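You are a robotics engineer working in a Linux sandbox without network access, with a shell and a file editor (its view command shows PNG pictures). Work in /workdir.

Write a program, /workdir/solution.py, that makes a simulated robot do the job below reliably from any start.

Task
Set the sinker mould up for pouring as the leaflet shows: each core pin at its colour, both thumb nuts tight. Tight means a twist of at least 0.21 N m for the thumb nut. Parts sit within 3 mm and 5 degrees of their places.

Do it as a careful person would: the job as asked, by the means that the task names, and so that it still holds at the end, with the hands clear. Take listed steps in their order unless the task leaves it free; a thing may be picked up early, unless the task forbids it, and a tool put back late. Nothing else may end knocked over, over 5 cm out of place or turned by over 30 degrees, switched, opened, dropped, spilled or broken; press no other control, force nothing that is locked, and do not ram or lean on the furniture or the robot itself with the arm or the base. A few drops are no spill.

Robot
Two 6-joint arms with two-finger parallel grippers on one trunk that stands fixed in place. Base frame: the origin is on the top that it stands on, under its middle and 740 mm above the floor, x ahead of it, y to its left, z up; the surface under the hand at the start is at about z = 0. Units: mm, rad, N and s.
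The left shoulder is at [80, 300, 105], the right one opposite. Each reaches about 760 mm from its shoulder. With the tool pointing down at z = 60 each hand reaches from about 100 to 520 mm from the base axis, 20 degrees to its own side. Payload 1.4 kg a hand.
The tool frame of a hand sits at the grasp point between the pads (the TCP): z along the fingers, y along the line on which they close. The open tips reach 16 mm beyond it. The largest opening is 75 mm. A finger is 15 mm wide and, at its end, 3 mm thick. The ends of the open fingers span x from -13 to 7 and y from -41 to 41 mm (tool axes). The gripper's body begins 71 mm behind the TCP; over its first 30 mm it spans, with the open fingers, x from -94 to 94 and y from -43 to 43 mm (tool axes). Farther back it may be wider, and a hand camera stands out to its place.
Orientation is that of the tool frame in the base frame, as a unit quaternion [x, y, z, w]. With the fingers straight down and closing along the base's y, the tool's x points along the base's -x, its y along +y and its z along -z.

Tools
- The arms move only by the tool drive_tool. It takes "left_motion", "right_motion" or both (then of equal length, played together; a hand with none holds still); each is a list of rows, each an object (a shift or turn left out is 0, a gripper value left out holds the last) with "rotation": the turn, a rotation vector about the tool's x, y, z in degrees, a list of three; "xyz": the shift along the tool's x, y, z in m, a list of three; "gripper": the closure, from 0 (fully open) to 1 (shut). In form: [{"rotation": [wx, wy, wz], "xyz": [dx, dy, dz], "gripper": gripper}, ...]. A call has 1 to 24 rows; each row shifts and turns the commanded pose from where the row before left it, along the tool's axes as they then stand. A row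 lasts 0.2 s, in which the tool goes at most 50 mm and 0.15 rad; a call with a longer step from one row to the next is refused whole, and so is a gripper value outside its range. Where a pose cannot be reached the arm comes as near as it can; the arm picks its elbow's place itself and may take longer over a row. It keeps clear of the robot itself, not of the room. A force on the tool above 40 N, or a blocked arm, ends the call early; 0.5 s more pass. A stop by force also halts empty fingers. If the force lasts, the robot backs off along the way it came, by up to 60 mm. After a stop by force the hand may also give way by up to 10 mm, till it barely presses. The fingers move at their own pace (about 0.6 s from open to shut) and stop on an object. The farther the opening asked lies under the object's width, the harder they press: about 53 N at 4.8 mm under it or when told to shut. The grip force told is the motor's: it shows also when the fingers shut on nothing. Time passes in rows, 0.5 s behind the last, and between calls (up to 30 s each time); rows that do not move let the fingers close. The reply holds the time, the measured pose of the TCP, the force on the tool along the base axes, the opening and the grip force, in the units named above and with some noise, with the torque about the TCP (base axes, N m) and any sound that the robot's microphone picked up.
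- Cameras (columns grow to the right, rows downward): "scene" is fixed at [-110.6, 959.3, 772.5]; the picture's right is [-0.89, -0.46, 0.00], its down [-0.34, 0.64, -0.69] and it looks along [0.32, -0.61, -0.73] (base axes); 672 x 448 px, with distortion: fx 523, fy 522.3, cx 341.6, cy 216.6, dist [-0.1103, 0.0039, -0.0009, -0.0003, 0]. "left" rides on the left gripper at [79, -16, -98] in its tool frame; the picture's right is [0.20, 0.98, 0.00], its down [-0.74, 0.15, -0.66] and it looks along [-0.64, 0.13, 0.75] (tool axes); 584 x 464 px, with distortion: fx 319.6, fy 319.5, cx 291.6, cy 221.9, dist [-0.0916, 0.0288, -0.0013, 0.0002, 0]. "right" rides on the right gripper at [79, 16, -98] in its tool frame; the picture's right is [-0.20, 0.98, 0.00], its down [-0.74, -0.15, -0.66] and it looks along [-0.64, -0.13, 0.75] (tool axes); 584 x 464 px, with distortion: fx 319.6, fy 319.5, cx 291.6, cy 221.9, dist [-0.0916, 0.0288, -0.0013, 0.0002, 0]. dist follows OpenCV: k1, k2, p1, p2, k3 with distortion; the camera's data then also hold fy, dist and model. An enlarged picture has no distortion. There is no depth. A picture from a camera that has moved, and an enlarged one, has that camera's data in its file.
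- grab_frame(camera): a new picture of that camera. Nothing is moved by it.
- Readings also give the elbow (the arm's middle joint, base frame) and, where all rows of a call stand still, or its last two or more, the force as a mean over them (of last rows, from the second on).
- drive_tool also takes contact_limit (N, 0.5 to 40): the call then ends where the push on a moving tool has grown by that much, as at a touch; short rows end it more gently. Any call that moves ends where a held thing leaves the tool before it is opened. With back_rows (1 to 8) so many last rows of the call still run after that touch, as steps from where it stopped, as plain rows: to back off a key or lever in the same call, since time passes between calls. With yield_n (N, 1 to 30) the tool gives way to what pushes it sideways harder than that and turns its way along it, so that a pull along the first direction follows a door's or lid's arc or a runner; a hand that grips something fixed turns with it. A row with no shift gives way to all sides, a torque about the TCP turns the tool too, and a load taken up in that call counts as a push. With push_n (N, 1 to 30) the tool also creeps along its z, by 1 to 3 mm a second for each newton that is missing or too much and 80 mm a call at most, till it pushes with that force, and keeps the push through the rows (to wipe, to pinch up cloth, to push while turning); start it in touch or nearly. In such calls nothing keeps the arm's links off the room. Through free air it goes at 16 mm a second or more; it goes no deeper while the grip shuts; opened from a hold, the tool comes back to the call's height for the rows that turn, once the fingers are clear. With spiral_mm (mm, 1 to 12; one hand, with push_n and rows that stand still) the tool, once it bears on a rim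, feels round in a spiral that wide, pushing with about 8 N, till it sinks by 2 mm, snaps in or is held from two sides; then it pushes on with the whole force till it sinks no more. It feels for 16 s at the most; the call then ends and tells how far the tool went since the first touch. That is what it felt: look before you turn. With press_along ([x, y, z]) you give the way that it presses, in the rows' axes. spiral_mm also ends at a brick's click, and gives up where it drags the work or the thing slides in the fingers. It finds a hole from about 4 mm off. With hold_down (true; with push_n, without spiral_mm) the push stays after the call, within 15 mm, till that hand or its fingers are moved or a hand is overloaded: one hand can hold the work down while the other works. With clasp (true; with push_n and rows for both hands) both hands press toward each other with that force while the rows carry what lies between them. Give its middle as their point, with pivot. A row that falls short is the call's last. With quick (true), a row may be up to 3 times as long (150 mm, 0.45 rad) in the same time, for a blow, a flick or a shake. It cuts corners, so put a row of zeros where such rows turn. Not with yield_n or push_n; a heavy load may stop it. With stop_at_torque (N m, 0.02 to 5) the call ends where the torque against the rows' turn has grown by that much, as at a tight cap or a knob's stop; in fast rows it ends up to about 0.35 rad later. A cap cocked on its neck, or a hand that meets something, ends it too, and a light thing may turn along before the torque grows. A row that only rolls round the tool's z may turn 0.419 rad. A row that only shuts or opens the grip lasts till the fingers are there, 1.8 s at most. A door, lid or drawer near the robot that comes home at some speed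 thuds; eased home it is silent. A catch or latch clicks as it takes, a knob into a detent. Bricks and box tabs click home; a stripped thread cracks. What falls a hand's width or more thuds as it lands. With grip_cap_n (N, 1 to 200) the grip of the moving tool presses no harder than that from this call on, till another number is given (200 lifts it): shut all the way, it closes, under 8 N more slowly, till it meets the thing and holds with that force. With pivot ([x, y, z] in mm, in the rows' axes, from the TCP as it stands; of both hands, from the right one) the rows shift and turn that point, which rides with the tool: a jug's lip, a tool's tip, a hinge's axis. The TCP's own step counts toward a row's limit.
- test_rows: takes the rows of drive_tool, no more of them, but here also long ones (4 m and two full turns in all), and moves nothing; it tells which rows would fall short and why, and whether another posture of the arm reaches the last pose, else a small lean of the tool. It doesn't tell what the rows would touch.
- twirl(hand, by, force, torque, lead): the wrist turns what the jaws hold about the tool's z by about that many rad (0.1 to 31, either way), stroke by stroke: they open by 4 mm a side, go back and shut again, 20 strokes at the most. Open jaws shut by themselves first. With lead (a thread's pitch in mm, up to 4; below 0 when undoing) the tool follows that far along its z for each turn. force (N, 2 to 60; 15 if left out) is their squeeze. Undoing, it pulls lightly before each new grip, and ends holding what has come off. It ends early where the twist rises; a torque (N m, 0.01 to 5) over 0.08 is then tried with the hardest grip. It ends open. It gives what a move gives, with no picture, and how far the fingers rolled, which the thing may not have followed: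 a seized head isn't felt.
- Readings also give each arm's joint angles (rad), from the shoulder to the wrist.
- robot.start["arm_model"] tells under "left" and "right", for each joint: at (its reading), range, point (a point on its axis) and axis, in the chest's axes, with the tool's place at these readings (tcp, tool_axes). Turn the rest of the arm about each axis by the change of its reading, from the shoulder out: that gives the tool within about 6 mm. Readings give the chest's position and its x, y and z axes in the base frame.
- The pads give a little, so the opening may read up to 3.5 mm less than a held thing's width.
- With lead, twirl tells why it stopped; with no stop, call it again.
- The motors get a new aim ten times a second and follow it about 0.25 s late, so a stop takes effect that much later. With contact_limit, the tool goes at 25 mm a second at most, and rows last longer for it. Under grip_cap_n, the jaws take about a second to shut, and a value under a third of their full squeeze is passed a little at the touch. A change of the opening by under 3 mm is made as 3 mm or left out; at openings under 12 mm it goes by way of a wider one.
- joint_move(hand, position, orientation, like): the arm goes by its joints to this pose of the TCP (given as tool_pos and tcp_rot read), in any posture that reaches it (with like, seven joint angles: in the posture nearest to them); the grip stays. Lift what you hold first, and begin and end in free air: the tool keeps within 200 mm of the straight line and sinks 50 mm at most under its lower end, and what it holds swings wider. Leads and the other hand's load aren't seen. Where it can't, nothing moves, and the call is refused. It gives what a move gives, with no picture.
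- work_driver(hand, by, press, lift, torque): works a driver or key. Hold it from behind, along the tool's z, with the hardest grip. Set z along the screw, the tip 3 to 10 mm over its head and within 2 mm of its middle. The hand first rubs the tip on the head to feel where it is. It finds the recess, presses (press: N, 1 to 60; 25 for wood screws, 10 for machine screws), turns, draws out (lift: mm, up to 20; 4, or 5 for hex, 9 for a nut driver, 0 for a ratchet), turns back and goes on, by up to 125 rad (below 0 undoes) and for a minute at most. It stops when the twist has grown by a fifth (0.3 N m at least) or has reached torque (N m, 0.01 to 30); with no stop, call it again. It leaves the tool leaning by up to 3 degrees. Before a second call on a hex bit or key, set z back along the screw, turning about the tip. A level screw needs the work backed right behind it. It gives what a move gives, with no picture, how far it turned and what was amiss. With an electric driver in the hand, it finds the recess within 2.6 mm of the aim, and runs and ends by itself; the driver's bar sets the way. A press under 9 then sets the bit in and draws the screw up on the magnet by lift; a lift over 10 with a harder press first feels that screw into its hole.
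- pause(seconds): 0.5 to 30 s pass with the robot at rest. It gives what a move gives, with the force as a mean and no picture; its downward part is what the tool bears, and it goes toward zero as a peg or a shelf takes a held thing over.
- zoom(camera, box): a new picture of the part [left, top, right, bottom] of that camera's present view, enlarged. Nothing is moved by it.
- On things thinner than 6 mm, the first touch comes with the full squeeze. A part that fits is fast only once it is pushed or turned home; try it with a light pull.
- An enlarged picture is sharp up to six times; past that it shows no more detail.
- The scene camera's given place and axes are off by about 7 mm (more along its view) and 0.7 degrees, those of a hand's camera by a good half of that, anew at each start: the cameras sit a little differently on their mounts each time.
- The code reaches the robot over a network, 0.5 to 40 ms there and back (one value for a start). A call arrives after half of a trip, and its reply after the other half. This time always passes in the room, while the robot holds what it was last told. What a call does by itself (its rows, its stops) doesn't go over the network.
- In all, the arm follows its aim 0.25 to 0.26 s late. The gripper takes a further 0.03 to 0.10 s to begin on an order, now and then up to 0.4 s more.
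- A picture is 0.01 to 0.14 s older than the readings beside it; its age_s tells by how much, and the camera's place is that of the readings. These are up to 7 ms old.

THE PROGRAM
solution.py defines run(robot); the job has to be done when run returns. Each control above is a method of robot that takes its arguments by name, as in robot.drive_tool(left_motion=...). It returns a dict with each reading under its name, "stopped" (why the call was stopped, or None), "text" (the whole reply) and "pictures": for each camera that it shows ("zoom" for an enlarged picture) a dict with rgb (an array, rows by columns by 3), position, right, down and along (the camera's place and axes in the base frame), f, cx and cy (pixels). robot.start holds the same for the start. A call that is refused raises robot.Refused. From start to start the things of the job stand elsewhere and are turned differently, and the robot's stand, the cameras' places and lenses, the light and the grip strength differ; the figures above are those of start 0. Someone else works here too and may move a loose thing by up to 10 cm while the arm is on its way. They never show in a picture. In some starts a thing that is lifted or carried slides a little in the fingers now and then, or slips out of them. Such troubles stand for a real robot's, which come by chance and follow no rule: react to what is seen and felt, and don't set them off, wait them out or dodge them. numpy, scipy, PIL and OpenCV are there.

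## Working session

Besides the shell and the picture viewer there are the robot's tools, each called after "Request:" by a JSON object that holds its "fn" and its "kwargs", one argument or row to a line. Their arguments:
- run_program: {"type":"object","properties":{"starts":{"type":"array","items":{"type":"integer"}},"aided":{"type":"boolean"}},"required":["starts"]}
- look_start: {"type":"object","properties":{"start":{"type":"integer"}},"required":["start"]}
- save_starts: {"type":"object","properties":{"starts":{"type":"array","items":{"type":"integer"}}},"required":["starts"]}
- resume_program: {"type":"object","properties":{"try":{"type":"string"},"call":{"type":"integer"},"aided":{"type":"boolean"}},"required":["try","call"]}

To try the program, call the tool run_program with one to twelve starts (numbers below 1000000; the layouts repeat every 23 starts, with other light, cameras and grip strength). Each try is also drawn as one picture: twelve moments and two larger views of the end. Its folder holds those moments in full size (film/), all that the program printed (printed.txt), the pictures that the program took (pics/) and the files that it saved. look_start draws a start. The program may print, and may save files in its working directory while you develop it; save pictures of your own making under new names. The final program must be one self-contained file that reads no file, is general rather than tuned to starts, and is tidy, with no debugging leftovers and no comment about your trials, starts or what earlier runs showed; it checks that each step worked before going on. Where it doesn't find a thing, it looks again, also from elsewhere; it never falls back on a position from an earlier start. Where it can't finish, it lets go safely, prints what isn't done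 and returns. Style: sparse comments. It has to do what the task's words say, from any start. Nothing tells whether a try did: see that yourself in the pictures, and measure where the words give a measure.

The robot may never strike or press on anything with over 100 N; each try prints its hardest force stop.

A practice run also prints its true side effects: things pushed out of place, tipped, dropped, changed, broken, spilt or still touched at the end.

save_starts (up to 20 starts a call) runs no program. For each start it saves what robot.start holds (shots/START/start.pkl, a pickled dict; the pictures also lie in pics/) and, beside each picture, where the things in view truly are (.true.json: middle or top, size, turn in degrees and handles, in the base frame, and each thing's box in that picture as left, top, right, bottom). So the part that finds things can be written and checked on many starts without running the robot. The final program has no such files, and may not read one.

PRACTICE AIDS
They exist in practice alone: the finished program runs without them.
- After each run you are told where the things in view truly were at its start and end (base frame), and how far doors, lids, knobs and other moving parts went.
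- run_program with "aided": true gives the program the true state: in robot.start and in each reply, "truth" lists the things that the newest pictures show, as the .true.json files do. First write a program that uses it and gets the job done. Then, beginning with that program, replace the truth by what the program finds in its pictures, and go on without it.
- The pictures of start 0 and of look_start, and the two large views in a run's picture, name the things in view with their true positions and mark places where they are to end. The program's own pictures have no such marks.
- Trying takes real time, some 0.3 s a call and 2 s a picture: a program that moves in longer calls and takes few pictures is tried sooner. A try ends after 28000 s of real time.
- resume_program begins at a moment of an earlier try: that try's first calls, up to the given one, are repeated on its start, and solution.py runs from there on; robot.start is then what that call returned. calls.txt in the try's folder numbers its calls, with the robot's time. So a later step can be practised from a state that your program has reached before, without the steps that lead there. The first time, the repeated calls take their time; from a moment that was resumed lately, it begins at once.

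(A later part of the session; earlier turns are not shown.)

Request:
{"fn": "run_program", "kwargs": {
  "starts": [46,47,48,49,50,51,52,53,54,55,56,57]
}}

```text
start 46: the program ran to its end; ended at 1410 s after 952 calls; force stops 1, the hardest at 40 N; side effects: none; picture: runs/024_start46/film.png
truly, at the start (base frame, mm): steel dowel middle [99.0, 586.0, 14.0], turned -172.0 degrees; steel dowel middle [318.0, 629.0, 14.0], turned -160.0 degrees; red core pin middle [79.0, 460.0, 6.0], turned 133.0 degrees; yellow core pin middle [199.0, 674.0, 6.0], turned 85.0 degrees; blue core pin middle [273.0, 537.0, 15.0], turned -87.0 degrees; mould top middle [384.0, 224.0, 8.0], turned 81.0 degrees; steel spacer middle [340.0, 357.0, 5.0], turned 159.0 degrees; thumb nut middle [279.0, 192.0, 8.0], turned 82.0 degrees; thumb nut middle [224.0, 159.0, 8.0], turned -119.0 degrees; red sight bead middle [417.0, -180.0, 10.0], turned -90.0 degrees; large brass ring middle [352.0, -175.0, 5.0], turned -90.0 degrees; sinker mould leaflet middle [551.0, 434.0, 133.0], turned -88.0 degrees; orange crown middle [377.0, -95.0, 15.0], turned -90.0 degrees; lime antenna middle [382.0, 60.0, 38.0], turned -90.0 degrees; balsa belly middle [302.0, 60.0, 34.0], turned -90.0 degrees; pin board middle [320.0, 539.0, 10.0], turned -87.0 degrees
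truly, at the end (base frame, mm): steel dowel middle [295.0, 306.0, 27.0], turned 159.0 degrees; steel dowel middle [295.0, 414.0, 27.0], turned 64.0 degrees; red core pin middle [267.0, 393.0, 26.0], turned -90.0 degrees; yellow core pin middle [266.0, 360.0, 26.0], turned -90.0 degrees; blue core pin middle [266.0, 327.0, 26.0], turned -90.0 degrees; mould top middle [282.0, 360.0, 34.0], turned -90.0 degrees; steel spacer middle [276.0, 432.0, 47.0], turned -170.0 degrees; steel spacer middle [276.0, 287.0, 47.0], turned 119.0 degrees; thumb nut middle [276.0, 432.0, 59.0], turned 131.0 degrees; thumb nut middle [276.0, 288.0, 59.0], turned -98.0 degrees; pin board middle [320.0, 539.0, 10.0], turned -87.0 degrees; red sight bead middle [417.0, -180.0, 10.0], turned -90.0 degrees; sinker mould leaflet middle [551.0, 434.0, 133.0], turned -88.0 degrees; pike float leaflet middle [581.0, -65.0, 133.0], turned -90.0 degrees
The mould is set up.

start 47: the program ran to its end; ended at 1323 s after 910 calls; force stops 0; side effects: none; picture: runs/024_start47/film.png
truly, at the start (base frame, mm): steel dowel middle [117.0, 480.0, 14.0], turned -62.0 degrees; steel dowel middle [173.0, 259.0, 14.0], turned -174.0 degrees; red core pin middle [274.0, 405.0, 14.0], turned -92.0 degrees; yellow core pin middle [225.0, 563.0, 6.0], turned 135.0 degrees; blue core pin middle [276.0, 449.0, 15.0], turned -92.0 degrees; mould top middle [391.0, 138.0, 8.0], turned -108.0 degrees; steel spacer middle [384.0, 307.0, 5.0], turned -158.0 degrees; steel spacer middle [156.0, 218.0, 5.0], turned 37.0 degrees; thumb nut middle [280.0, 106.0, 8.0], turned -93.0 degrees; thumb nut middle [184.0, 38.0, 8.0], turned -66.0 degrees; red sight bead middle [417.0, -280.0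, 10.0], turned -90.0 degrees; large brass ring middle [352.0, -275.0, 5.0], turned -90.0 degrees; orange crown middle [377.0, -195.0, 15.0], turned -90.0 degrees; sinker mould leaflet middle [566.0, 265.0, 133.0], turned -90.0 degrees; black band middle [277.0, -285.0, 5.0], turned -90.0 degrees; pin board middle [323.0, 447.0, 10.0], turned -92.0 degrees
truly, at the end (base frame, mm): steel dowel middle [295.0, 314.0, 27.0], turned 119.0 degrees; steel dowel middle [295.0, 206.0, 27.0], turned -161.0 degrees; red core pin middle [267.0, 293.0, 26.0], turned -90.0 degrees; yellow core pin middle [267.0, 260.0, 26.0], turned -90.0 degrees; blue core pin middle [266.0, 227.0, 26.0], turned -90.0 degrees; mould top middle [281.0, 260.0, 34.0], turned -90.0 degrees; steel spacer middle [276.0, 187.0, 47.0], turned 171.0 degrees; steel spacer middle [276.0, 332.0, 47.0], turned 51.0 degrees; thumb nut middle [276.0, 332.0, 59.0], turned -56.0 degrees; thumb nut middle [276.0, 188.0, 59.0], turned -18.0 degrees; black band middle [277.0, -285.0, 5.0], turned -90.0 degrees; small steel ring middle [207.0, -270.0, 5.0], turned -90.0 degrees; large brass ring middle [352.0, -275.0, 5.0], turned -90.0 degrees; orange crown middle [377.0, -195.0, 15.0], turned -90.0 degrees; red sight bead middle [417.0, -280.0, 10.0], turned -90.0 degrees; pin board middle [323.0, 447.0, 10.0], turned -92.0 degrees
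The mould is set up.

start 48: the program ran to its end; ended at 1376 s after 943 calls; force stops 0; side effects: none; picture: runs/024_start48/film.png
truly, at the start (base frame, mm): steel dowel middle [278.0, 477.0, 5.0], turned 180.0 degrees; steel dowel middle [245.0, 620.0, 22.0], turned 94.0 degrees; yellow core pin middle [78.0, 647.0, 6.0], turned 47.0 degrees; blue core pin middle [93.0, 502.0, 6.0], turned 14.0 degrees; mould top middle [398.0, 346.0, 8.0], turned -93.0 degrees; steel spacer middle [383.0, 213.0, 5.0], turned 11.0 degrees; steel spacer middle [435.0, 156.0, 5.0], turned 113.0 degrees; thumb nut middle [225.0, 213.0, 8.0], turned -112.0 degrees; thumb nut middle [265.0, 157.0, 8.0], turned 44.0 degrees; red sight bead middle [417.0, -180.0, 10.0], turned -90.0 degrees; large brass ring middle [352.0, -175.0, 5.0], turned -90.0 degrees; sinker mould leaflet middle [573.0, 379.0, 133.0], turned -92.0 degrees; black band middle [277.0, -185.0, 5.0], turned -90.0 degrees; orange crown middle [377.0, -95.0, 15.0], turned -90.0 degrees; lime antenna middle [382.0, 60.0, 38.0], turned -90.0 degrees; balsa belly middle [302.0, 60.0, 34.0], turned -90.0 degrees
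truly, at the end (base frame, mm): steel dowel middle [295.0, 414.0, 27.0], turned 101.0 degrees; steel dowel middle [295.0, 306.0, 27.0], turned 140.0 degrees; red core pin middle [267.0, 393.0, 26.0], turned -90.0 degrees; yellow core pin middle [267.0, 360.0, 26.0], turned -90.0 degrees; blue core pin middle [267.0, 327.0, 26.0], turned -90.0 degrees; mould top middle [281.0, 360.0, 34.0], turned -90.0 degrees; steel spacer middle [277.0, 288.0, 47.0], turned 10.0 degrees; steel spacer middle [276.0, 433.0, 47.0], turned -157.0 degrees; thumb nut middle [276.0, 432.0, 59.0], turned -47.0 degrees; thumb nut middle [276.0, 288.0, 59.0], turned 50.0 degrees; black band middle [277.0, -185.0, 5.0], turned -90.0 degrees; large brass ring middle [352.0, -175.0, 5.0], turned -90.0 degrees; pin board middle [307.0, 585.0, 10.0], turned -89.0 degrees; red sight bead middle [417.0, -180.0, 10.0], turned -90.0 degrees; orange crown middle [377.0, -95.0, 15.0], turned -90.0 degrees; white collar middle [367.0, -25.0, 5.0], turned -90.0 degrees
The mould is set up.

start 49: the program ran to its end; ended at 1842 s after 1350 calls; force stops 0; side effects: none; picture: runs/024_start49/film.png
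truly, at the start (base frame, mm): steel dowel middle [551.0, 277.0, 14.0], turned 30.0 degrees; steel dowel middle [394.0, 14.0, 14.0], turned -106.0 degrees; red core pin middle [270.0, 80.0, 15.0], turned -5.0 degrees; yellow core pin middle [159.0, 236.0, 6.0], turned 140.0 degrees; blue core pin middle [106.0, 0.0, 6.0], turned 178.0 degrees; mould top middle [335.0, 312.0, 8.0], turned -9.0 degrees; steel spacer middle [452.0, 12.0, 5.0], turned -78.0 degrees; steel spacer middle [492.0, 69.0, 5.0], turned -160.0 degrees; thumb nut middle [414.0, -91.0, 8.0], turned -145.0 degrees; thumb nut middle [410.0, -214.0, 8.0], turned -32.0 degrees; lime antenna middle [432.0, -290.0, 38.0], turned -90.0 degrees; balsa belly middle [352.0, -290.0, 34.0], turned -90.0 degrees; peg board middle [354.0, -290.0, 17.0], turned -90.0 degrees; white collar middle [417.0, -375.0, 5.0], turned -90.0 degrees; pin board middle [357.0, 197.0, 10.0], turned -90.0 degrees; orange crown middle [427.0, -445.0, 15.0], turned -90.0 degrees
truly, at the end (base frame, mm): steel dowel middle [345.0, -44.0, 27.0], turned -135.0 degrees; red core pin middle [317.0, 43.0, 26.0], turned -89.0 degrees; yellow core pin middle [317.0, 10.0, 26.0], turned -90.0 degrees; blue core pin middle [317.0, -23.0, 26.0], turned -90.0 degrees; mould top middle [332.0, 10.0, 34.0], turned -90.0 degrees; steel spacer middle [326.0, 82.0, 47.0], turned -93.0 degrees; steel spacer middle [327.0, -62.0, 47.0], turned 154.0 degrees; thumb nut middle [326.0, -62.0, 59.0], turned -140.0 degrees; thumb nut middle [326.0, 82.0, 60.0], turned -77.0 degrees; float stem middle [272.0, -290.0, 86.0], turned -90.0 degrees; small steel ring middle [257.0, -520.0, 5.0], turned -90.0 degrees; peg board middle [354.0, -290.0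, 17.0], turned -90.0 degrees; pin board middle [357.0, 197.0, 10.0], turned -90.0 degrees; black band middle [327.0, -535.0, 5.0], turned -90.0 degrees; white collar middle [417.0, -375.0, 5.0], turned -90.0 degrees; lime antenna middle [432.0, -290.0, 38.0], turned -90.0 degrees
Not done: thumb nuts (a nut does not go home).

start 50: the program ran to its end; ended at 2716 s after 1940 calls; force stops 0; side effects: none; picture: runs/024_start50/film.png
truly, at the start (base frame, mm): steel dowel middle [201.0, 448.0, 14.0], turned 30.0 degrees; steel dowel middle [448.0, 646.0, 14.0], turned 53.0 degrees; red core pin middle [173.0, 576.0, 9.0], turned -118.0 degrees; yellow core pin middle [225.0, 669.0, 6.0], turned 19.0 degrees; blue core pin middle [355.0, 634.0, 6.0], turned -81.0 degrees; mould top middle [398.0, 315.0, 8.0], turned 85.0 degrees; steel spacer middle [123.0, 477.0, 5.0], turned 74.0 degrees; steel spacer middle [170.0, 311.0, 5.0], turned 98.0 degrees; thumb nut middle [274.0, 207.0, 8.0], turned -105.0 degrees; thumb nut middle [333.0, 144.0, 8.0], turned -41.0 degrees; red sight bead middle [417.0, -180.0, 10.0], turned -90.0 degrees; large brass ring middle [352.0, -175.0, 5.0], turned -90.0 degrees; black band middle [277.0, -185.0, 5.0], turned -90.0 degrees; sinker mould leaflet middle [581.0, 400.0, 133.0], turned -89.0 degrees; orange crown middle [377.0, -95.0, 15.0], turned -90.0 degrees; lime antenna middle [382.0, 60.0, 38.0], turned -90.0 degrees
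truly, at the end (base frame, mm): steel dowel middle [295.0, 414.0, 27.0], turned -157.0 degrees; red core pin middle [224.0, 394.0, 21.0], turned 0.0 degrees; yellow core pin middle [140.0, 637.0, 7.0], turned -180.0 degrees; blue core pin middle [262.0, 312.0, 28.0], turned 95.0 degrees; mould top middle [355.0, 348.0, 25.0], turned 152.0 degrees; steel spacer middle [123.0, 477.0, 5.0], turned 74.0 degrees; steel spacer middle [170.0, 311.0, 5.0], turned 98.0 degrees; thumb nut middle [274.0, 207.0, 8.0], turned -105.0 degrees; thumb nut middle [333.0, 144.0, 8.0], turned -41.0 degrees; black band middle [277.0, -185.0, 5.0], turned -90.0 degrees; large brass ring middle [352.0, -175.0, 5.0], turned -90.0 degrees; pin board middle [289.0, 543.0, 10.0], turned -90.0 degrees; red sight bead middle [417.0, -180.0, 10.0], turned -90.0 degrees; orange crown middle [377.0, -95.0, 15.0], turned -90.0 degrees; float stem middle [222.0, 60.0, 86.0], turned -90.0 degrees; pike float leaflet middle [581.0, -65.0, 133.0], turned -90.0 degrees
Not done: core pins, top half, spacers, thumb nuts (the yellow cannot be brought round).

start 51: the program ran to its end; ended at 1349 s after 897 calls; force stops 0; side effects: none; picture: runs/024_start51/film.png
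truly, at the start (base frame, mm): steel dowel middle [163.0, 499.0, 14.0], turned -103.0 degrees; steel dowel middle [385.0, 678.0, 14.0], turned -175.0 degrees; red core pin middle [174.0, 430.0, 8.0], turned -121.0 degrees; yellow core pin middle [258.0, 600.0, 14.0], turned -2.0 degrees; blue core pin middle [113.0, 559.0, 6.0], turned -106.0 degrees; mould top middle [396.0, 366.0, 8.0], turned 79.0 degrees; steel spacer middle [400.0, 168.0, 5.0], turned 43.0 degrees; steel spacer middle [313.0, 130.0, 5.0], turned 51.0 degrees; thumb nut middle [255.0, 194.0, 8.0], turned -115.0 degrees; thumb nut middle [406.0, 219.0, 8.0], turned -114.0 degrees; red sight bead middle [417.0, -180.0, 10.0], turned -90.0 degrees; large brass ring middle [352.0, -175.0, 5.0], turned -90.0 degrees; sinker mould leaflet middle [564.0, 395.0, 133.0], turned -90.0 degrees; black band middle [277.0, -185.0, 5.0], turned -90.0 degrees; orange crown middle [377.0, -95.0, 15.0], turned -90.0 degrees; lime antenna middle [382.0, 60.0, 38.0], turned -90.0 degrees
truly, at the end (base frame, mm): steel dowel middle [295.0, 306.0, 27.0], turned -119.0 degrees; steel dowel middle [295.0, 414.0, 28.0], turned -25.0 degrees; red core pin middle [266.0, 393.0, 26.0], turned -90.0 degrees; yellow core pin middle [266.0, 360.0, 26.0], turned -90.0 degrees; blue core pin middle [267.0, 327.0, 26.0], turned -90.0 degrees; mould top middle [281.0, 360.0, 34.0], turned -90.0 degrees; steel spacer middle [276.0, 288.0, 47.0], turned 80.0 degrees; steel spacer middle [276.0, 433.0, 47.0], turned 35.0 degrees; thumb nut middle [276.0, 432.0, 59.0], turned -97.0 degrees; thumb nut middle [276.0, 288.0, 59.0], turned -114.0 degrees; black band middle [277.0, -185.0, 5.0], turned -90.0 degrees; large brass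 ring middle [352.0, -175.0, 5.0], turned -90.0 degrees; red sight bead middle [417.0, -180.0, 10.0], turned -90.0 degrees; pin board middle [324.0, 558.0, 10.0], turned -91.0 degrees; orange crown middle [377.0, -95.0, 15.0], turned -90.0 degrees; float stem middle [222.0, 60.0, 86.0], turned -90.0 degrees
The mould is set up.

start 52: the program ran to its end; ended at 1283 s after 886 calls; force stops 0; side effects: none; picture: runs/024_start52/film.png
truly, at the start (base frame, mm): steel dowel middle [269.0, 585.0, 22.0], turned 63.0 degrees; steel dowel middle [250.0, 701.0, 14.0], turned -77.0 degrees; red core pin middle [6.0, 451.0, 6.0], turned 94.0 degrees; yellow core pin middle [38.0, 656.0, 6.0], turned 117.0 degrees; blue core pin middle [126.0, 612.0, 9.0], turned -92.0 degrees; mould top middle [334.0, 383.0, 8.0], turned -79.0 degrees; steel spacer middle [306.0, 181.0, 5.0], turned -86.0 degrees; steel spacer middle [99.0, 413.0, 5.0], turned 25.0 degrees; thumb nut middle [183.0, 241.0, 8.0], turned 147.0 degrees; thumb nut middle [331.0, 240.0, 8.0], turned 22.0 degrees; sinker mould leaflet middle [528.0, 416.0, 133.0], turned -92.0 degrees; red sight bead middle [367.0, -130.0, 10.0], turned -90.0 degrees; lime antenna middle [332.0, 110.0, 38.0], turned -90.0 degrees; balsa belly middle [252.0, 110.0, 34.0], turned -90.0 degrees; black band middle [227.0, -135.0, 5.0], turned -90.0 degrees; peg board middle [254.0, 110.0, 17.0], turned -90.0 degrees
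truly, at the end (base frame, mm): steel dowel middle [245.0, 356.0, 27.0], turned 50.0 degrees; steel dowel middle [245.0, 464.0, 27.0], turned 75.0 degrees; red core pin middle [217.0, 443.0, 26.0], turned -90.0 degrees; yellow core pin middle [216.0, 410.0, 26.0], turned -90.0 degrees; blue core pin middle [216.0, 377.0, 26.0], turned -90.0 degrees; mould top middle [232.0, 410.0, 34.0], turned -90.0 degrees; steel spacer middle [225.0, 338.0, 47.0], turned -39.0 degrees; steel spacer middle [226.0, 483.0, 47.0], turned -28.0 degrees; thumb nut middle [226.0, 338.0, 59.0], turned 138.0 degrees; thumb nut middle [226.0, 482.0, 59.0], turned 79.0 degrees; pin board middle [262.0, 592.0, 10.0], turned -94.0 degrees; black band middle [227.0, -135.0, 5.0], turned -90.0 degrees; red sight bead middle [367.0, -130.0, 10.0], turned -90.0 degrees; small steel ring middle [157.0, -120.0, 5.0], turned -90.0 degrees; sinker mould leaflet middle [528.0, 416.0, 133.0], turned -92.0 degrees; float stem middle [172.0, 110.0, 86.0], turned -90.0 degrees
The mould is set up.

start 53: the program ran to its end; ended at 1326 s after 911 calls; force stops 0; side effects: none; picture: runs/024_start53/film.png
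truly, at the start (base frame, mm): steel dowel middle [234.0, 538.0, 22.0], turned -68.0 degrees; steel dowel middle [140.0, 356.0, 14.0], turned -170.0 degrees; red core pin middle [206.0, 387.0, 15.0], turned 172.0 degrees; yellow core pin middle [107.0, 643.0, 6.0], turned -12.0 degrees; blue core pin middle [167.0, 578.0, 15.0], turned -103.0 degrees; mould top middle [399.0, 358.0, 8.0], turned -92.0 degrees; steel spacer middle [288.0, 187.0, 5.0], turned -169.0 degrees; steel spacer middle [411.0, 209.0, 5.0], turned 175.0 degrees; thumb nut middle [358.0, 211.0, 8.0], turned -81.0 degrees; red sight bead middle [417.0, -180.0, 10.0], turned -90.0 degrees; large brass ring middle [352.0, -175.0, 5.0], turned -90.0 degrees; sinker mould leaflet middle [561.0, 385.0, 133.0], turned -93.0 degrees; black band middle [277.0, -185.0, 5.0], turned -90.0 degrees; orange crown middle [377.0, -95.0, 15.0], turned -90.0 degrees; small steel ring middle [207.0, -170.0, 5.0], turned -90.0 degrees; balsa belly middle [302.0, 60.0, 34.0], turned -90.0 degrees
truly, at the end (base frame, mm): steel dowel middle [295.0, 306.0, 27.0], turned -159.0 degrees; steel dowel middle [295.0, 414.0, 27.0], turned 172.0 degrees; red core pin middle [266.0, 393.0, 26.0], turned -91.0 degrees; yellow core pin middle [266.0, 360.0, 26.0], turned 105.0 degrees; blue core pin middle [267.0, 327.0, 26.0], turned -90.0 degrees; mould top middle [282.0, 360.0, 34.0], turned -90.0 degrees; steel spacer middle [276.0, 433.0, 47.0], turned -125.0 degrees; steel spacer middle [276.0, 288.0, 47.0], turned -167.0 degrees; thumb nut middle [276.0, 432.0, 59.0], turned -32.0 degrees; thumb nut middle [276.0, 288.0, 59.0], turned 37.0 degrees; pin board middle [212.0, 568.0, 10.0], turned -103.0 degrees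; large brass ring middle [352.0, -175.0, 5.0], turned -90.0 degrees; red sight bead middle [417.0, -180.0, 10.0], turned -90.0 degrees; orange crown middle [377.0, -95.0, 15.0], turned -90.0 degrees; float stem middle [222.0, 60.0, 86.0], turned -90.0 degrees; sinker mould leaflet middle [561.0, 385.0, 133.0], turned -93.0 degrees
The mould is set up.

start 54: the program ran to its end; ended at 2079 s after 1657 calls; force stops 0; side effects: none; picture: runs/024_start54/film.png
truly, at the start (base frame, mm): steel dowel middle [222.0, 0.0, 14.0], turned -125.0 degrees; steel dowel middle [352.0, -87.0, 22.0], turned -115.0 degrees; red core pin middle [222.0, 76.0, 9.0], turned 87.0 degrees; yellow core pin middle [179.0, 201.0, 6.0], turned 74.0 degrees; blue core pin middle [56.0, 105.0, 6.0], turned 84.0 degrees; mould top middle [426.0, -1.0, 8.0], turned -98.0 degrees; steel spacer middle [494.0, -124.0, 5.0], turned 115.0 degrees; steel spacer middle [132.0, -46.0, 5.0], turned 42.0 degrees; thumb nut middle [424.0, -137.0, 8.0], turned -104.0 degrees; thumb nut middle [196.0, -184.0, 8.0], turned 104.0 degrees; lime antenna middle [432.0, -290.0, 38.0], turned -90.0 degrees; balsa belly middle [352.0, -290.0, 34.0], turned -90.0 degrees; peg board middle [354.0, -290.0, 17.0], turned -90.0 degrees; float stem middle [272.0, -290.0, 86.0], turned -90.0 degrees; white collar middle [417.0, -375.0, 5.0], turned -90.0 degrees; pin board middle [357.0, 197.0, 10.0], turned -90.0 degrees
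truly, at the end (base frame, mm): steel dowel middle [345.0, 64.0, 27.0], turned -169.0 degrees; red core pin middle [316.0, 43.0, 26.0], turned -90.0 degrees; yellow core pin middle [317.0, 10.0, 26.0], turned -90.0 degrees; blue core pin middle [317.0, -23.0, 26.0], turned -90.0 degrees; mould top middle [331.0, 11.0, 34.0], turned -90.0 degrees; steel spacer middle [325.0, -62.0, 47.0], turned 161.0 degrees; steel spacer middle [326.0, 82.0, 47.0], turned 102.0 degrees; thumb nut middle [326.0, 82.0, 59.0], turned 170.0 degrees; thumb nut middle [326.0, -62.0, 59.0], turned 109.0 degrees; small steel ring middle [257.0, -520.0, 5.0], turned -90.0 degrees; float stem middle [272.0, -290.0, 86.0], turned -90.0 degrees; pin board middle [357.0, 197.0, 10.0], turned -90.0 degrees; black band middle [327.0, -535.0, 5.0], turned -90.0 degrees; balsa belly middle [352.0, -290.0, 34.0], turned -90.0 degrees; large brass ring middle [402.0, -525.0, 5.0], turned -90.0 degrees; peg board middle [354.0, -290.0, 17.0], turned -90.0 degrees
The mould is set up.

start 55: the program ran to its end; ended at 2350 s after 1566 calls; force stops 0; side effects: none; picture: runs/024_start55/film.png
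truly, at the start (base frame, mm): steel dowel middle [421.0, 259.0, 14.0], turned 137.0 degrees; steel dowel middle [281.0, 468.0, 14.0], turned -148.0 degrees; red core pin middle [192.0, 260.0, 7.0], turned 115.0 degrees; yellow core pin middle [60.0, 452.0, 6.0], turned 106.0 degrees; blue core pin middle [194.0, 359.0, 9.0], turned 27.0 degrees; mould top middle [399.0, 134.0, 8.0], turned 66.0 degrees; steel spacer middle [431.0, -1.0, 5.0], turned -44.0 degrees; steel spacer middle [48.0, -74.0, 5.0], turned -141.0 degrees; thumb nut middle [137.0, 84.0, 8.0], turned 129.0 degrees; thumb nut middle [239.0, -14.0, 8.0], turned -178.0 degrees; orange crown middle [377.0, -295.0, 15.0], turned -90.0 degrees; white collar middle [367.0, -225.0, 5.0], turned -90.0 degrees; red sight bead middle [417.0, -380.0, 10.0], turned -90.0 degrees; pin board middle [307.0, 347.0, 10.0], turned -90.0 degrees; large brass ring middle [352.0, -375.0, 5.0], turned -90.0 degrees; lime antenna middle [382.0, -140.0, 38.0], turned -90.0 degrees
truly, at the end (base frame, mm): steel dowel middle [295.0, 214.0, 27.0], turned 92.0 degrees; red core pin middle [192.0, 260.0, 7.0], turned 115.0 degrees; yellow core pin middle [408.0, 459.0, 7.0], turned 90.0 degrees; blue core pin middle [266.0, 127.0, 26.0], turned 89.0 degrees; mould top middle [399.0, 134.0, 8.0], turned 66.0 degrees; steel spacer middle [431.0, -1.0, 5.0], turned -44.0 degrees; thumb nut middle [137.0, 84.0, 8.0], turned 129.0 degrees; thumb nut middle [239.0, -14.0, 8.0], turned -178.0 degrees; pin board middle [308.0, 347.0, 10.0], turned -90.0 degrees; large brass ring middle [352.0, -375.0, 5.0], turned -90.0 degrees; orange crown middle [377.0, -295.0, 15.0], turned -90.0 degrees; red sight bead middle [417.0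, -380.0, 10.0], turned -90.0 degrees; peg board middle [304.0, -140.0, 17.0], turned -90.0 degrees; pike float leaflet middle [581.0, -265.0, 133.0], turned -90.0 degrees
Not done: core pins, top half, spacers, thumb nuts (the yellow cannot be brought round).

start 56: the program ran to its end; ended at 2400 s after 1778 calls; force stops 0; side effects: none; picture: runs/024_start56/film.png
truly, at the start (base frame, mm): steel dowel middle [487.0, 189.0, 14.0], turned -22.0 degrees; steel dowel middle [225.0, 296.0, 14.0], turned 11.0 degrees; red core pin middle [179.0, 135.0, 8.0], turned -22.0 degrees; yellow core pin middle [336.0, 321.0, 6.0], turned 0.0 degrees; blue core pin middle [210.0, 241.0, 14.0], turned 107.0 degrees; mould top middle [436.0, -42.0, 8.0], turned -77.0 degrees; steel spacer middle [240.0, 61.0, 5.0], turned -144.0 degrees; steel spacer middle [330.0, -125.0, 5.0], turned -82.0 degrees; thumb nut middle [270.0, -139.0, 8.0], turned 100.0 degrees; thumb nut middle [419.0, -172.0, 8.0], turned 18.0 degrees; lime antenna middle [432.0, -290.0, 38.0], turned -90.0 degrees; balsa belly middle [352.0, -290.0, 34.0], turned -90.0 degrees; peg board middle [354.0, -290.0, 17.0], turned -90.0 degrees; white collar middle [417.0, -375.0, 5.0], turned -90.0 degrees; pin board middle [307.0, 190.0, 10.0], turned -96.0 degrees; orange crown middle [427.0, -445.0, 15.0], turned -90.0 degrees
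truly, at the end (base frame, mm): steel dowel middle [345.0, -44.0, 27.0], turned 141.0 degrees; steel dowel middle [345.0, 64.0, 27.0], turned -51.0 degrees; red core pin middle [317.0, 43.0, 26.0], turned -90.0 degrees; yellow core pin middle [317.0, 10.0, 26.0], turned -90.0 degrees; blue core pin middle [317.0, -23.0, 26.0], turned -90.0 degrees; mould top middle [332.0, 11.0, 34.0], turned -90.0 degrees; steel spacer middle [327.0, 82.0, 47.0], turned -114.0 degrees; steel spacer middle [326.0, -62.0, 47.0], turned -78.0 degrees; thumb nut middle [326.0, 82.0, 59.0], turned -93.0 degrees; thumb nut middle [326.0, -62.0, 59.0], turned 37.0 degrees; float stem middle [272.0, -290.0, 86.0], turned -90.0 degrees; balsa belly middle [352.0, -290.0, 34.0], turned -90.0 degrees; pin board middle [307.0, 190.0, 10.0], turned -96.0 degrees; small steel ring middle [257.0, -520.0, 5.0], turned -90.0 degrees; peg board middle [354.0, -290.0, 17.0], turned -90.0 degrees; black band middle [327.0, -535.0, 5.0], turned -90.0 degrees
Not done: thumb nuts (a nut does not go home).

start 57: the program ran to its end; ended at 1288 s after 908 calls; force stops 0; side effects: none; picture: runs/024_start57/film.png
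truly, at the start (base frame, mm): steel dowel middle [316.0, 390.0, 22.0], turned 45.0 degrees; red core pin middle [196.0, 499.0, 8.0], turned -74.0 degrees; yellow core pin middle [237.0, 658.0, 6.0], turned -95.0 degrees; blue core pin middle [89.0, 615.0, 6.0], turned -10.0 degrees; mould top middle [408.0, 373.0, 8.0], turned -93.0 degrees; steel spacer middle [401.0, 147.0, 5.0], turned 64.0 degrees; thumb nut middle [412.0, 233.0, 8.0], turned 32.0 degrees; thumb nut middle [271.0, 169.0, 8.0], turned -31.0 degrees; red sight bead middle [417.0, -180.0, 10.0], turned -90.0 degrees; large brass ring middle [352.0, -175.0, 5.0], turned -90.0 degrees; sinker mould leaflet middle [567.0, 384.0, 133.0], turned -91.0 degrees; black band middle [277.0, -185.0, 5.0], turned -90.0 degrees; orange crown middle [377.0, -95.0, 15.0], turned -90.0 degrees; peg board middle [304.0, 60.0, 17.0], turned -90.0 degrees; pike float leaflet middle [581.0, -65.0, 133.0], turned -90.0 degrees; pin board middle [310.0, 563.0, 10.0], turned -93.0 degrees
truly, at the end (base frame, mm): steel dowel middle [295.0, 306.0, 27.0], turned 130.0 degrees; steel dowel middle [295.0, 414.0, 27.0], turned 0.0 degrees; red core pin middle [267.0, 393.0, 26.0], turned -90.0 degrees; yellow core pin middle [267.0, 360.0, 26.0], turned -90.0 degrees; blue core pin middle [267.0, 327.0, 26.0], turned -90.0 degrees; mould top middle [282.0, 360.0, 34.0], turned -90.0 degrees; steel spacer middle [276.0, 289.0, 47.0], turned 48.0 degrees; steel spacer middle [276.0, 433.0, 47.0], turned 34.0 degrees; thumb nut middle [276.0, 288.0, 59.0], turned 37.0 degrees; thumb nut middle [276.0, 432.0, 59.0], turned 4.0 degrees; black band middle [277.0, -185.0, 5.0], turned -90.0 degrees; large brass ring middle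 [352.0, -175.0, 5.0], turned -90.0 degrees; red sight bead middle [417.0, -180.0, 10.0], turned -90.0 degrees; pin board middle [310.0, 563.0, 10.0], turned -93.0 degrees; orange crown middle [377.0, -95.0, 15.0], turned -90.0 degrees; balsa belly middle [302.0, 60.0, 34.0], turned -90.0 degrees
The mould is set up.
```

```bash
cd /workdir; cp -r src src_024; grep -B6 -A3 -m1 "STOPPED.*force" runs/024_start46/log.txt | cut -c1-200; for s in 49 56; do echo "## $s"; awk '/===== \[.nut/{p=1} p' runs/024_start$s/log.txt | grep -E "=====|DONE|TROUBLE|placed|wring|plan|stroke" | cut -c1-130 | tail -22; done
```

```text
[149 181s] see_mould left 0.83 [ 0.97  0.68 -0.07  0.02 -0.17  0.19]
[151 184s]   glide z 61.91 miss [ 0.07 -0.34 -0.41] ()  F [-0.9, 0.5, -0.1]
[152 184s] see_mould left 0.82 [ 1.1   0.01  0.16 -0.02 -0.21  0.04]
[154 188s]   glide z 53.69 miss [0.25 0.76 2.55] (0.08,)  F [1.1, 0.0, 1.4]
[156 194s]   press z 53.69 miss [0.32 0.87 0.16] 9.00 F [0.0, 0.6, -0.8]
[158 199s]   press z 46.19 miss [ 0.14  1.   -1.51] 15 F [0.8, 0.9, -1.9]
[160 202s] STOPPED drive_tool stopped in row 11 (left hand): the force on the tool passed its limit at 40 N (the readings are from after the stop); the commanded pose is now the measured one
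[160 202s] TROUBLE in press stopped in row 11 (left hand): the force on the tool passed its limit at 40 N (the readings are from after the stop); the commanded pose is now the measured one
[160 202s] TROUBLE in insert stopped in row 11 (left hand): the force on the tool passed its limit at 40 N (the readings are from after the stop); the commanded pose is now the measured one
[167 208s] see_mould left 0.79 [ 1.18 -0.45  0.05 -0.01 -0.24 -0.03]
## 49
[1229 1690s] placed nut 0.82 [-0.28 -0.01  1.99 -0.01  0.1   0.  ]
[1238 1705s] stroke True 7 q6 1.13 1.83 1.84 off [-0.63  0.52 -1.74]
[1240 1705s] placed nut 0.81 [-0.1   0.17  1.49 -0.19 -0.07  0.  ]
[1247 1716s] stroke True 7 q6 1.13 1.84 1.84 off [-0.01 -0.8  -1.47]
[1249 1716s] placed nut 0.80 [-0.09  0.21  1.45 -0.02  0.06  0.  ]
[1268 1744s] TROUBLE in wring stopped in row 3 (right hand): the arm was blocked; the commanded pose is now the measured one
[1268 1744s] TROUBLE in wring stopped in row 3 (right hand): the arm was blocked; the commanded pose is now the measured one
[1268 1744s] TROUBLE in tighten stopped in row 3 (right hand): the arm was blocked; the commanded pose is now the measured one
[1277 1752s] placed nut 0.82 [ 0.32  0.26  1.68  0.02  0.05 -0.  ]
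[1281 1755s] placed nut 0.80 [-0.27 -0.    1.71 -0.11  0.15  0.  ]
[1290 1769s] stroke True 7 q6 1.13 1.84 1.84 off [-2.04 -0.29 -4.39]
[1292 1769s] placed nut 0.81 [-0.09  0.2   1.35 -0.09  0.11  0.  ]
[1299 1780s] stroke True 7 q6 1.13 1.83 1.84 off [ 0.09 -1.07 -2.99]
[1301 1780s] placed nut 0.77 [-0.21  0.23  1.15  0.    0.09  0.  ]
[1313 1796s] TROUBLE in wring stopped in row 3 (right hand): the arm was blocked; the commanded pose is now the measured one
[1313 1796s] TROUBLE in wring stopped in row 3 (right hand): the arm was blocked; the commanded pose is now the measured one
[1313 1796s] TROUBLE in tighten stopped in row 3 (right hand): the arm was blocked; the commanded pose is now the measured one
[1322 1805s] placed nut 0.81 [-0.05  0.32  1.01 -0.02  0.18 -0.  ]
[1326 1808s] placed nut 0.76 [-0.12  0.19  1.08 -0.05  0.23 -0.  ]
[1341 1829s] TROUBLE in wring stopped in row 3 (right hand): the arm was blocked; the commanded pose is now the measured one
[1341 1829s] TROUBLE in wring stopped in row 3 (right hand): the arm was blocked; the commanded pose is now the measured one
[1341 1829s] TROUBLE in tighten stopped in row 3 (right hand): the arm was blocked; the commanded pose is now the measured one
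## 56
[1655 2239s] placed nut 0.79 [0.72 0.6  1.34 0.09 0.01 0.  ]
[1659 2242s] placed nut 0.77 [ 0.19 -0.04  2.25 -0.1   0.25 -0.  ]
[1668 2257s] stroke True 6 q6 1.20 1.80 1.80 off [ 0.13  0.19 -1.56]
[1670 2257s] placed nut 0.73 [ 0.45  0.38  0.61 -0.05  0.05 -0.  ]
[1677 2268s] stroke True 6 q6 1.20 1.80 1.80 off [ 0.17 -0.21 -1.75]
[1679 2268s] placed nut 0.75 [-0.36  0.22  1.5  -0.08  0.18  0.  ]
[1701 2299s] TROUBLE in wring stopped in row 3 (right hand): the arm was blocked; the commanded pose is now the measured one
[1701 2299s] TROUBLE in wring stopped in row 3 (right hand): the arm was blocked; the commanded pose is now the measured one
[1701 2299s] TROUBLE in tighten stopped in row 3 (right hand): the arm was blocked; the commanded pose is now the measured one
[1710 2308s] placed nut 0.79 [ 0.5   0.6   0.87  0.02  0.1  -0.  ]
[1714 2310s] placed nut 0.74 [ 0.24 -0.17  2.25  0.03  0.02 -0.  ]
[1723 2326s] stroke True 7 q6 1.16 1.88 1.88 off [-0.21  0.97 -0.83]
[1725 2326s] placed nut 0.75 [-0.27  0.23  1.23  0.05  0.06  0.  ]
[1732 2338s] stroke True 7 q6 1.16 1.88 1.88 off [ 0.6  -0.56 -0.81]
[1734 2338s] placed nut 0.75 [-0.13  0.09  0.88 -0.19 -0.05  0.  ]
[1741 2350s] stroke True 7 q6 1.16 1.87 1.88 off [ 0.97 -0.42 -1.98]
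[1743 2350s] placed nut 0.75 [ 0.09  0.22  0.56 -0.07 -0.03 -0.  ]
[1750 2361s] stroke True 7 q6 1.16 1.87 1.88 off [ 0.82 -0.17 -2.49]
[1752 2361s] placed nut 0.72 [ 0.    0.28  0.53 -0.05 -0.02 -0.  ]
[1769 2387s] TROUBLE in wring stopped in row 3 (right hand): the arm was blocked; the commanded pose is now the measured one
[1769 2387s] TROUBLE in wring stopped in row 3 (right hand): the arm was blocked; the commanded pose is now the measured one
[1769 2387s] TROUBLE in tighten stopped in row 3 (right hand): the arm was blocked; the commanded pose is now the measured one
```

```bash
cd /workdir && ls && wc -l src/* && ls runs | tail -15
```

```text
build.sh
dev
old
pics
runs
shots
solution.py
src
src_018
src_022
src_024
start0
tmp
   145 src/00_geom.py
   345 src/10_shapes.py
   313 src/20_vision.py
   279 src/30_arms.py
   169 src/40_world.py
   366 src/50_eyes.py
   174 src/60_plan.py
   240 src/70_work.py
   351 src/80_job.py
  2382 total
023_start33
023_start35
023_start43
024_start46
024_start47
024_start48
024_start49
024_start50
024_start51
024_start52
024_start53
024_start54
024_start55
024_start56
024_start57
```

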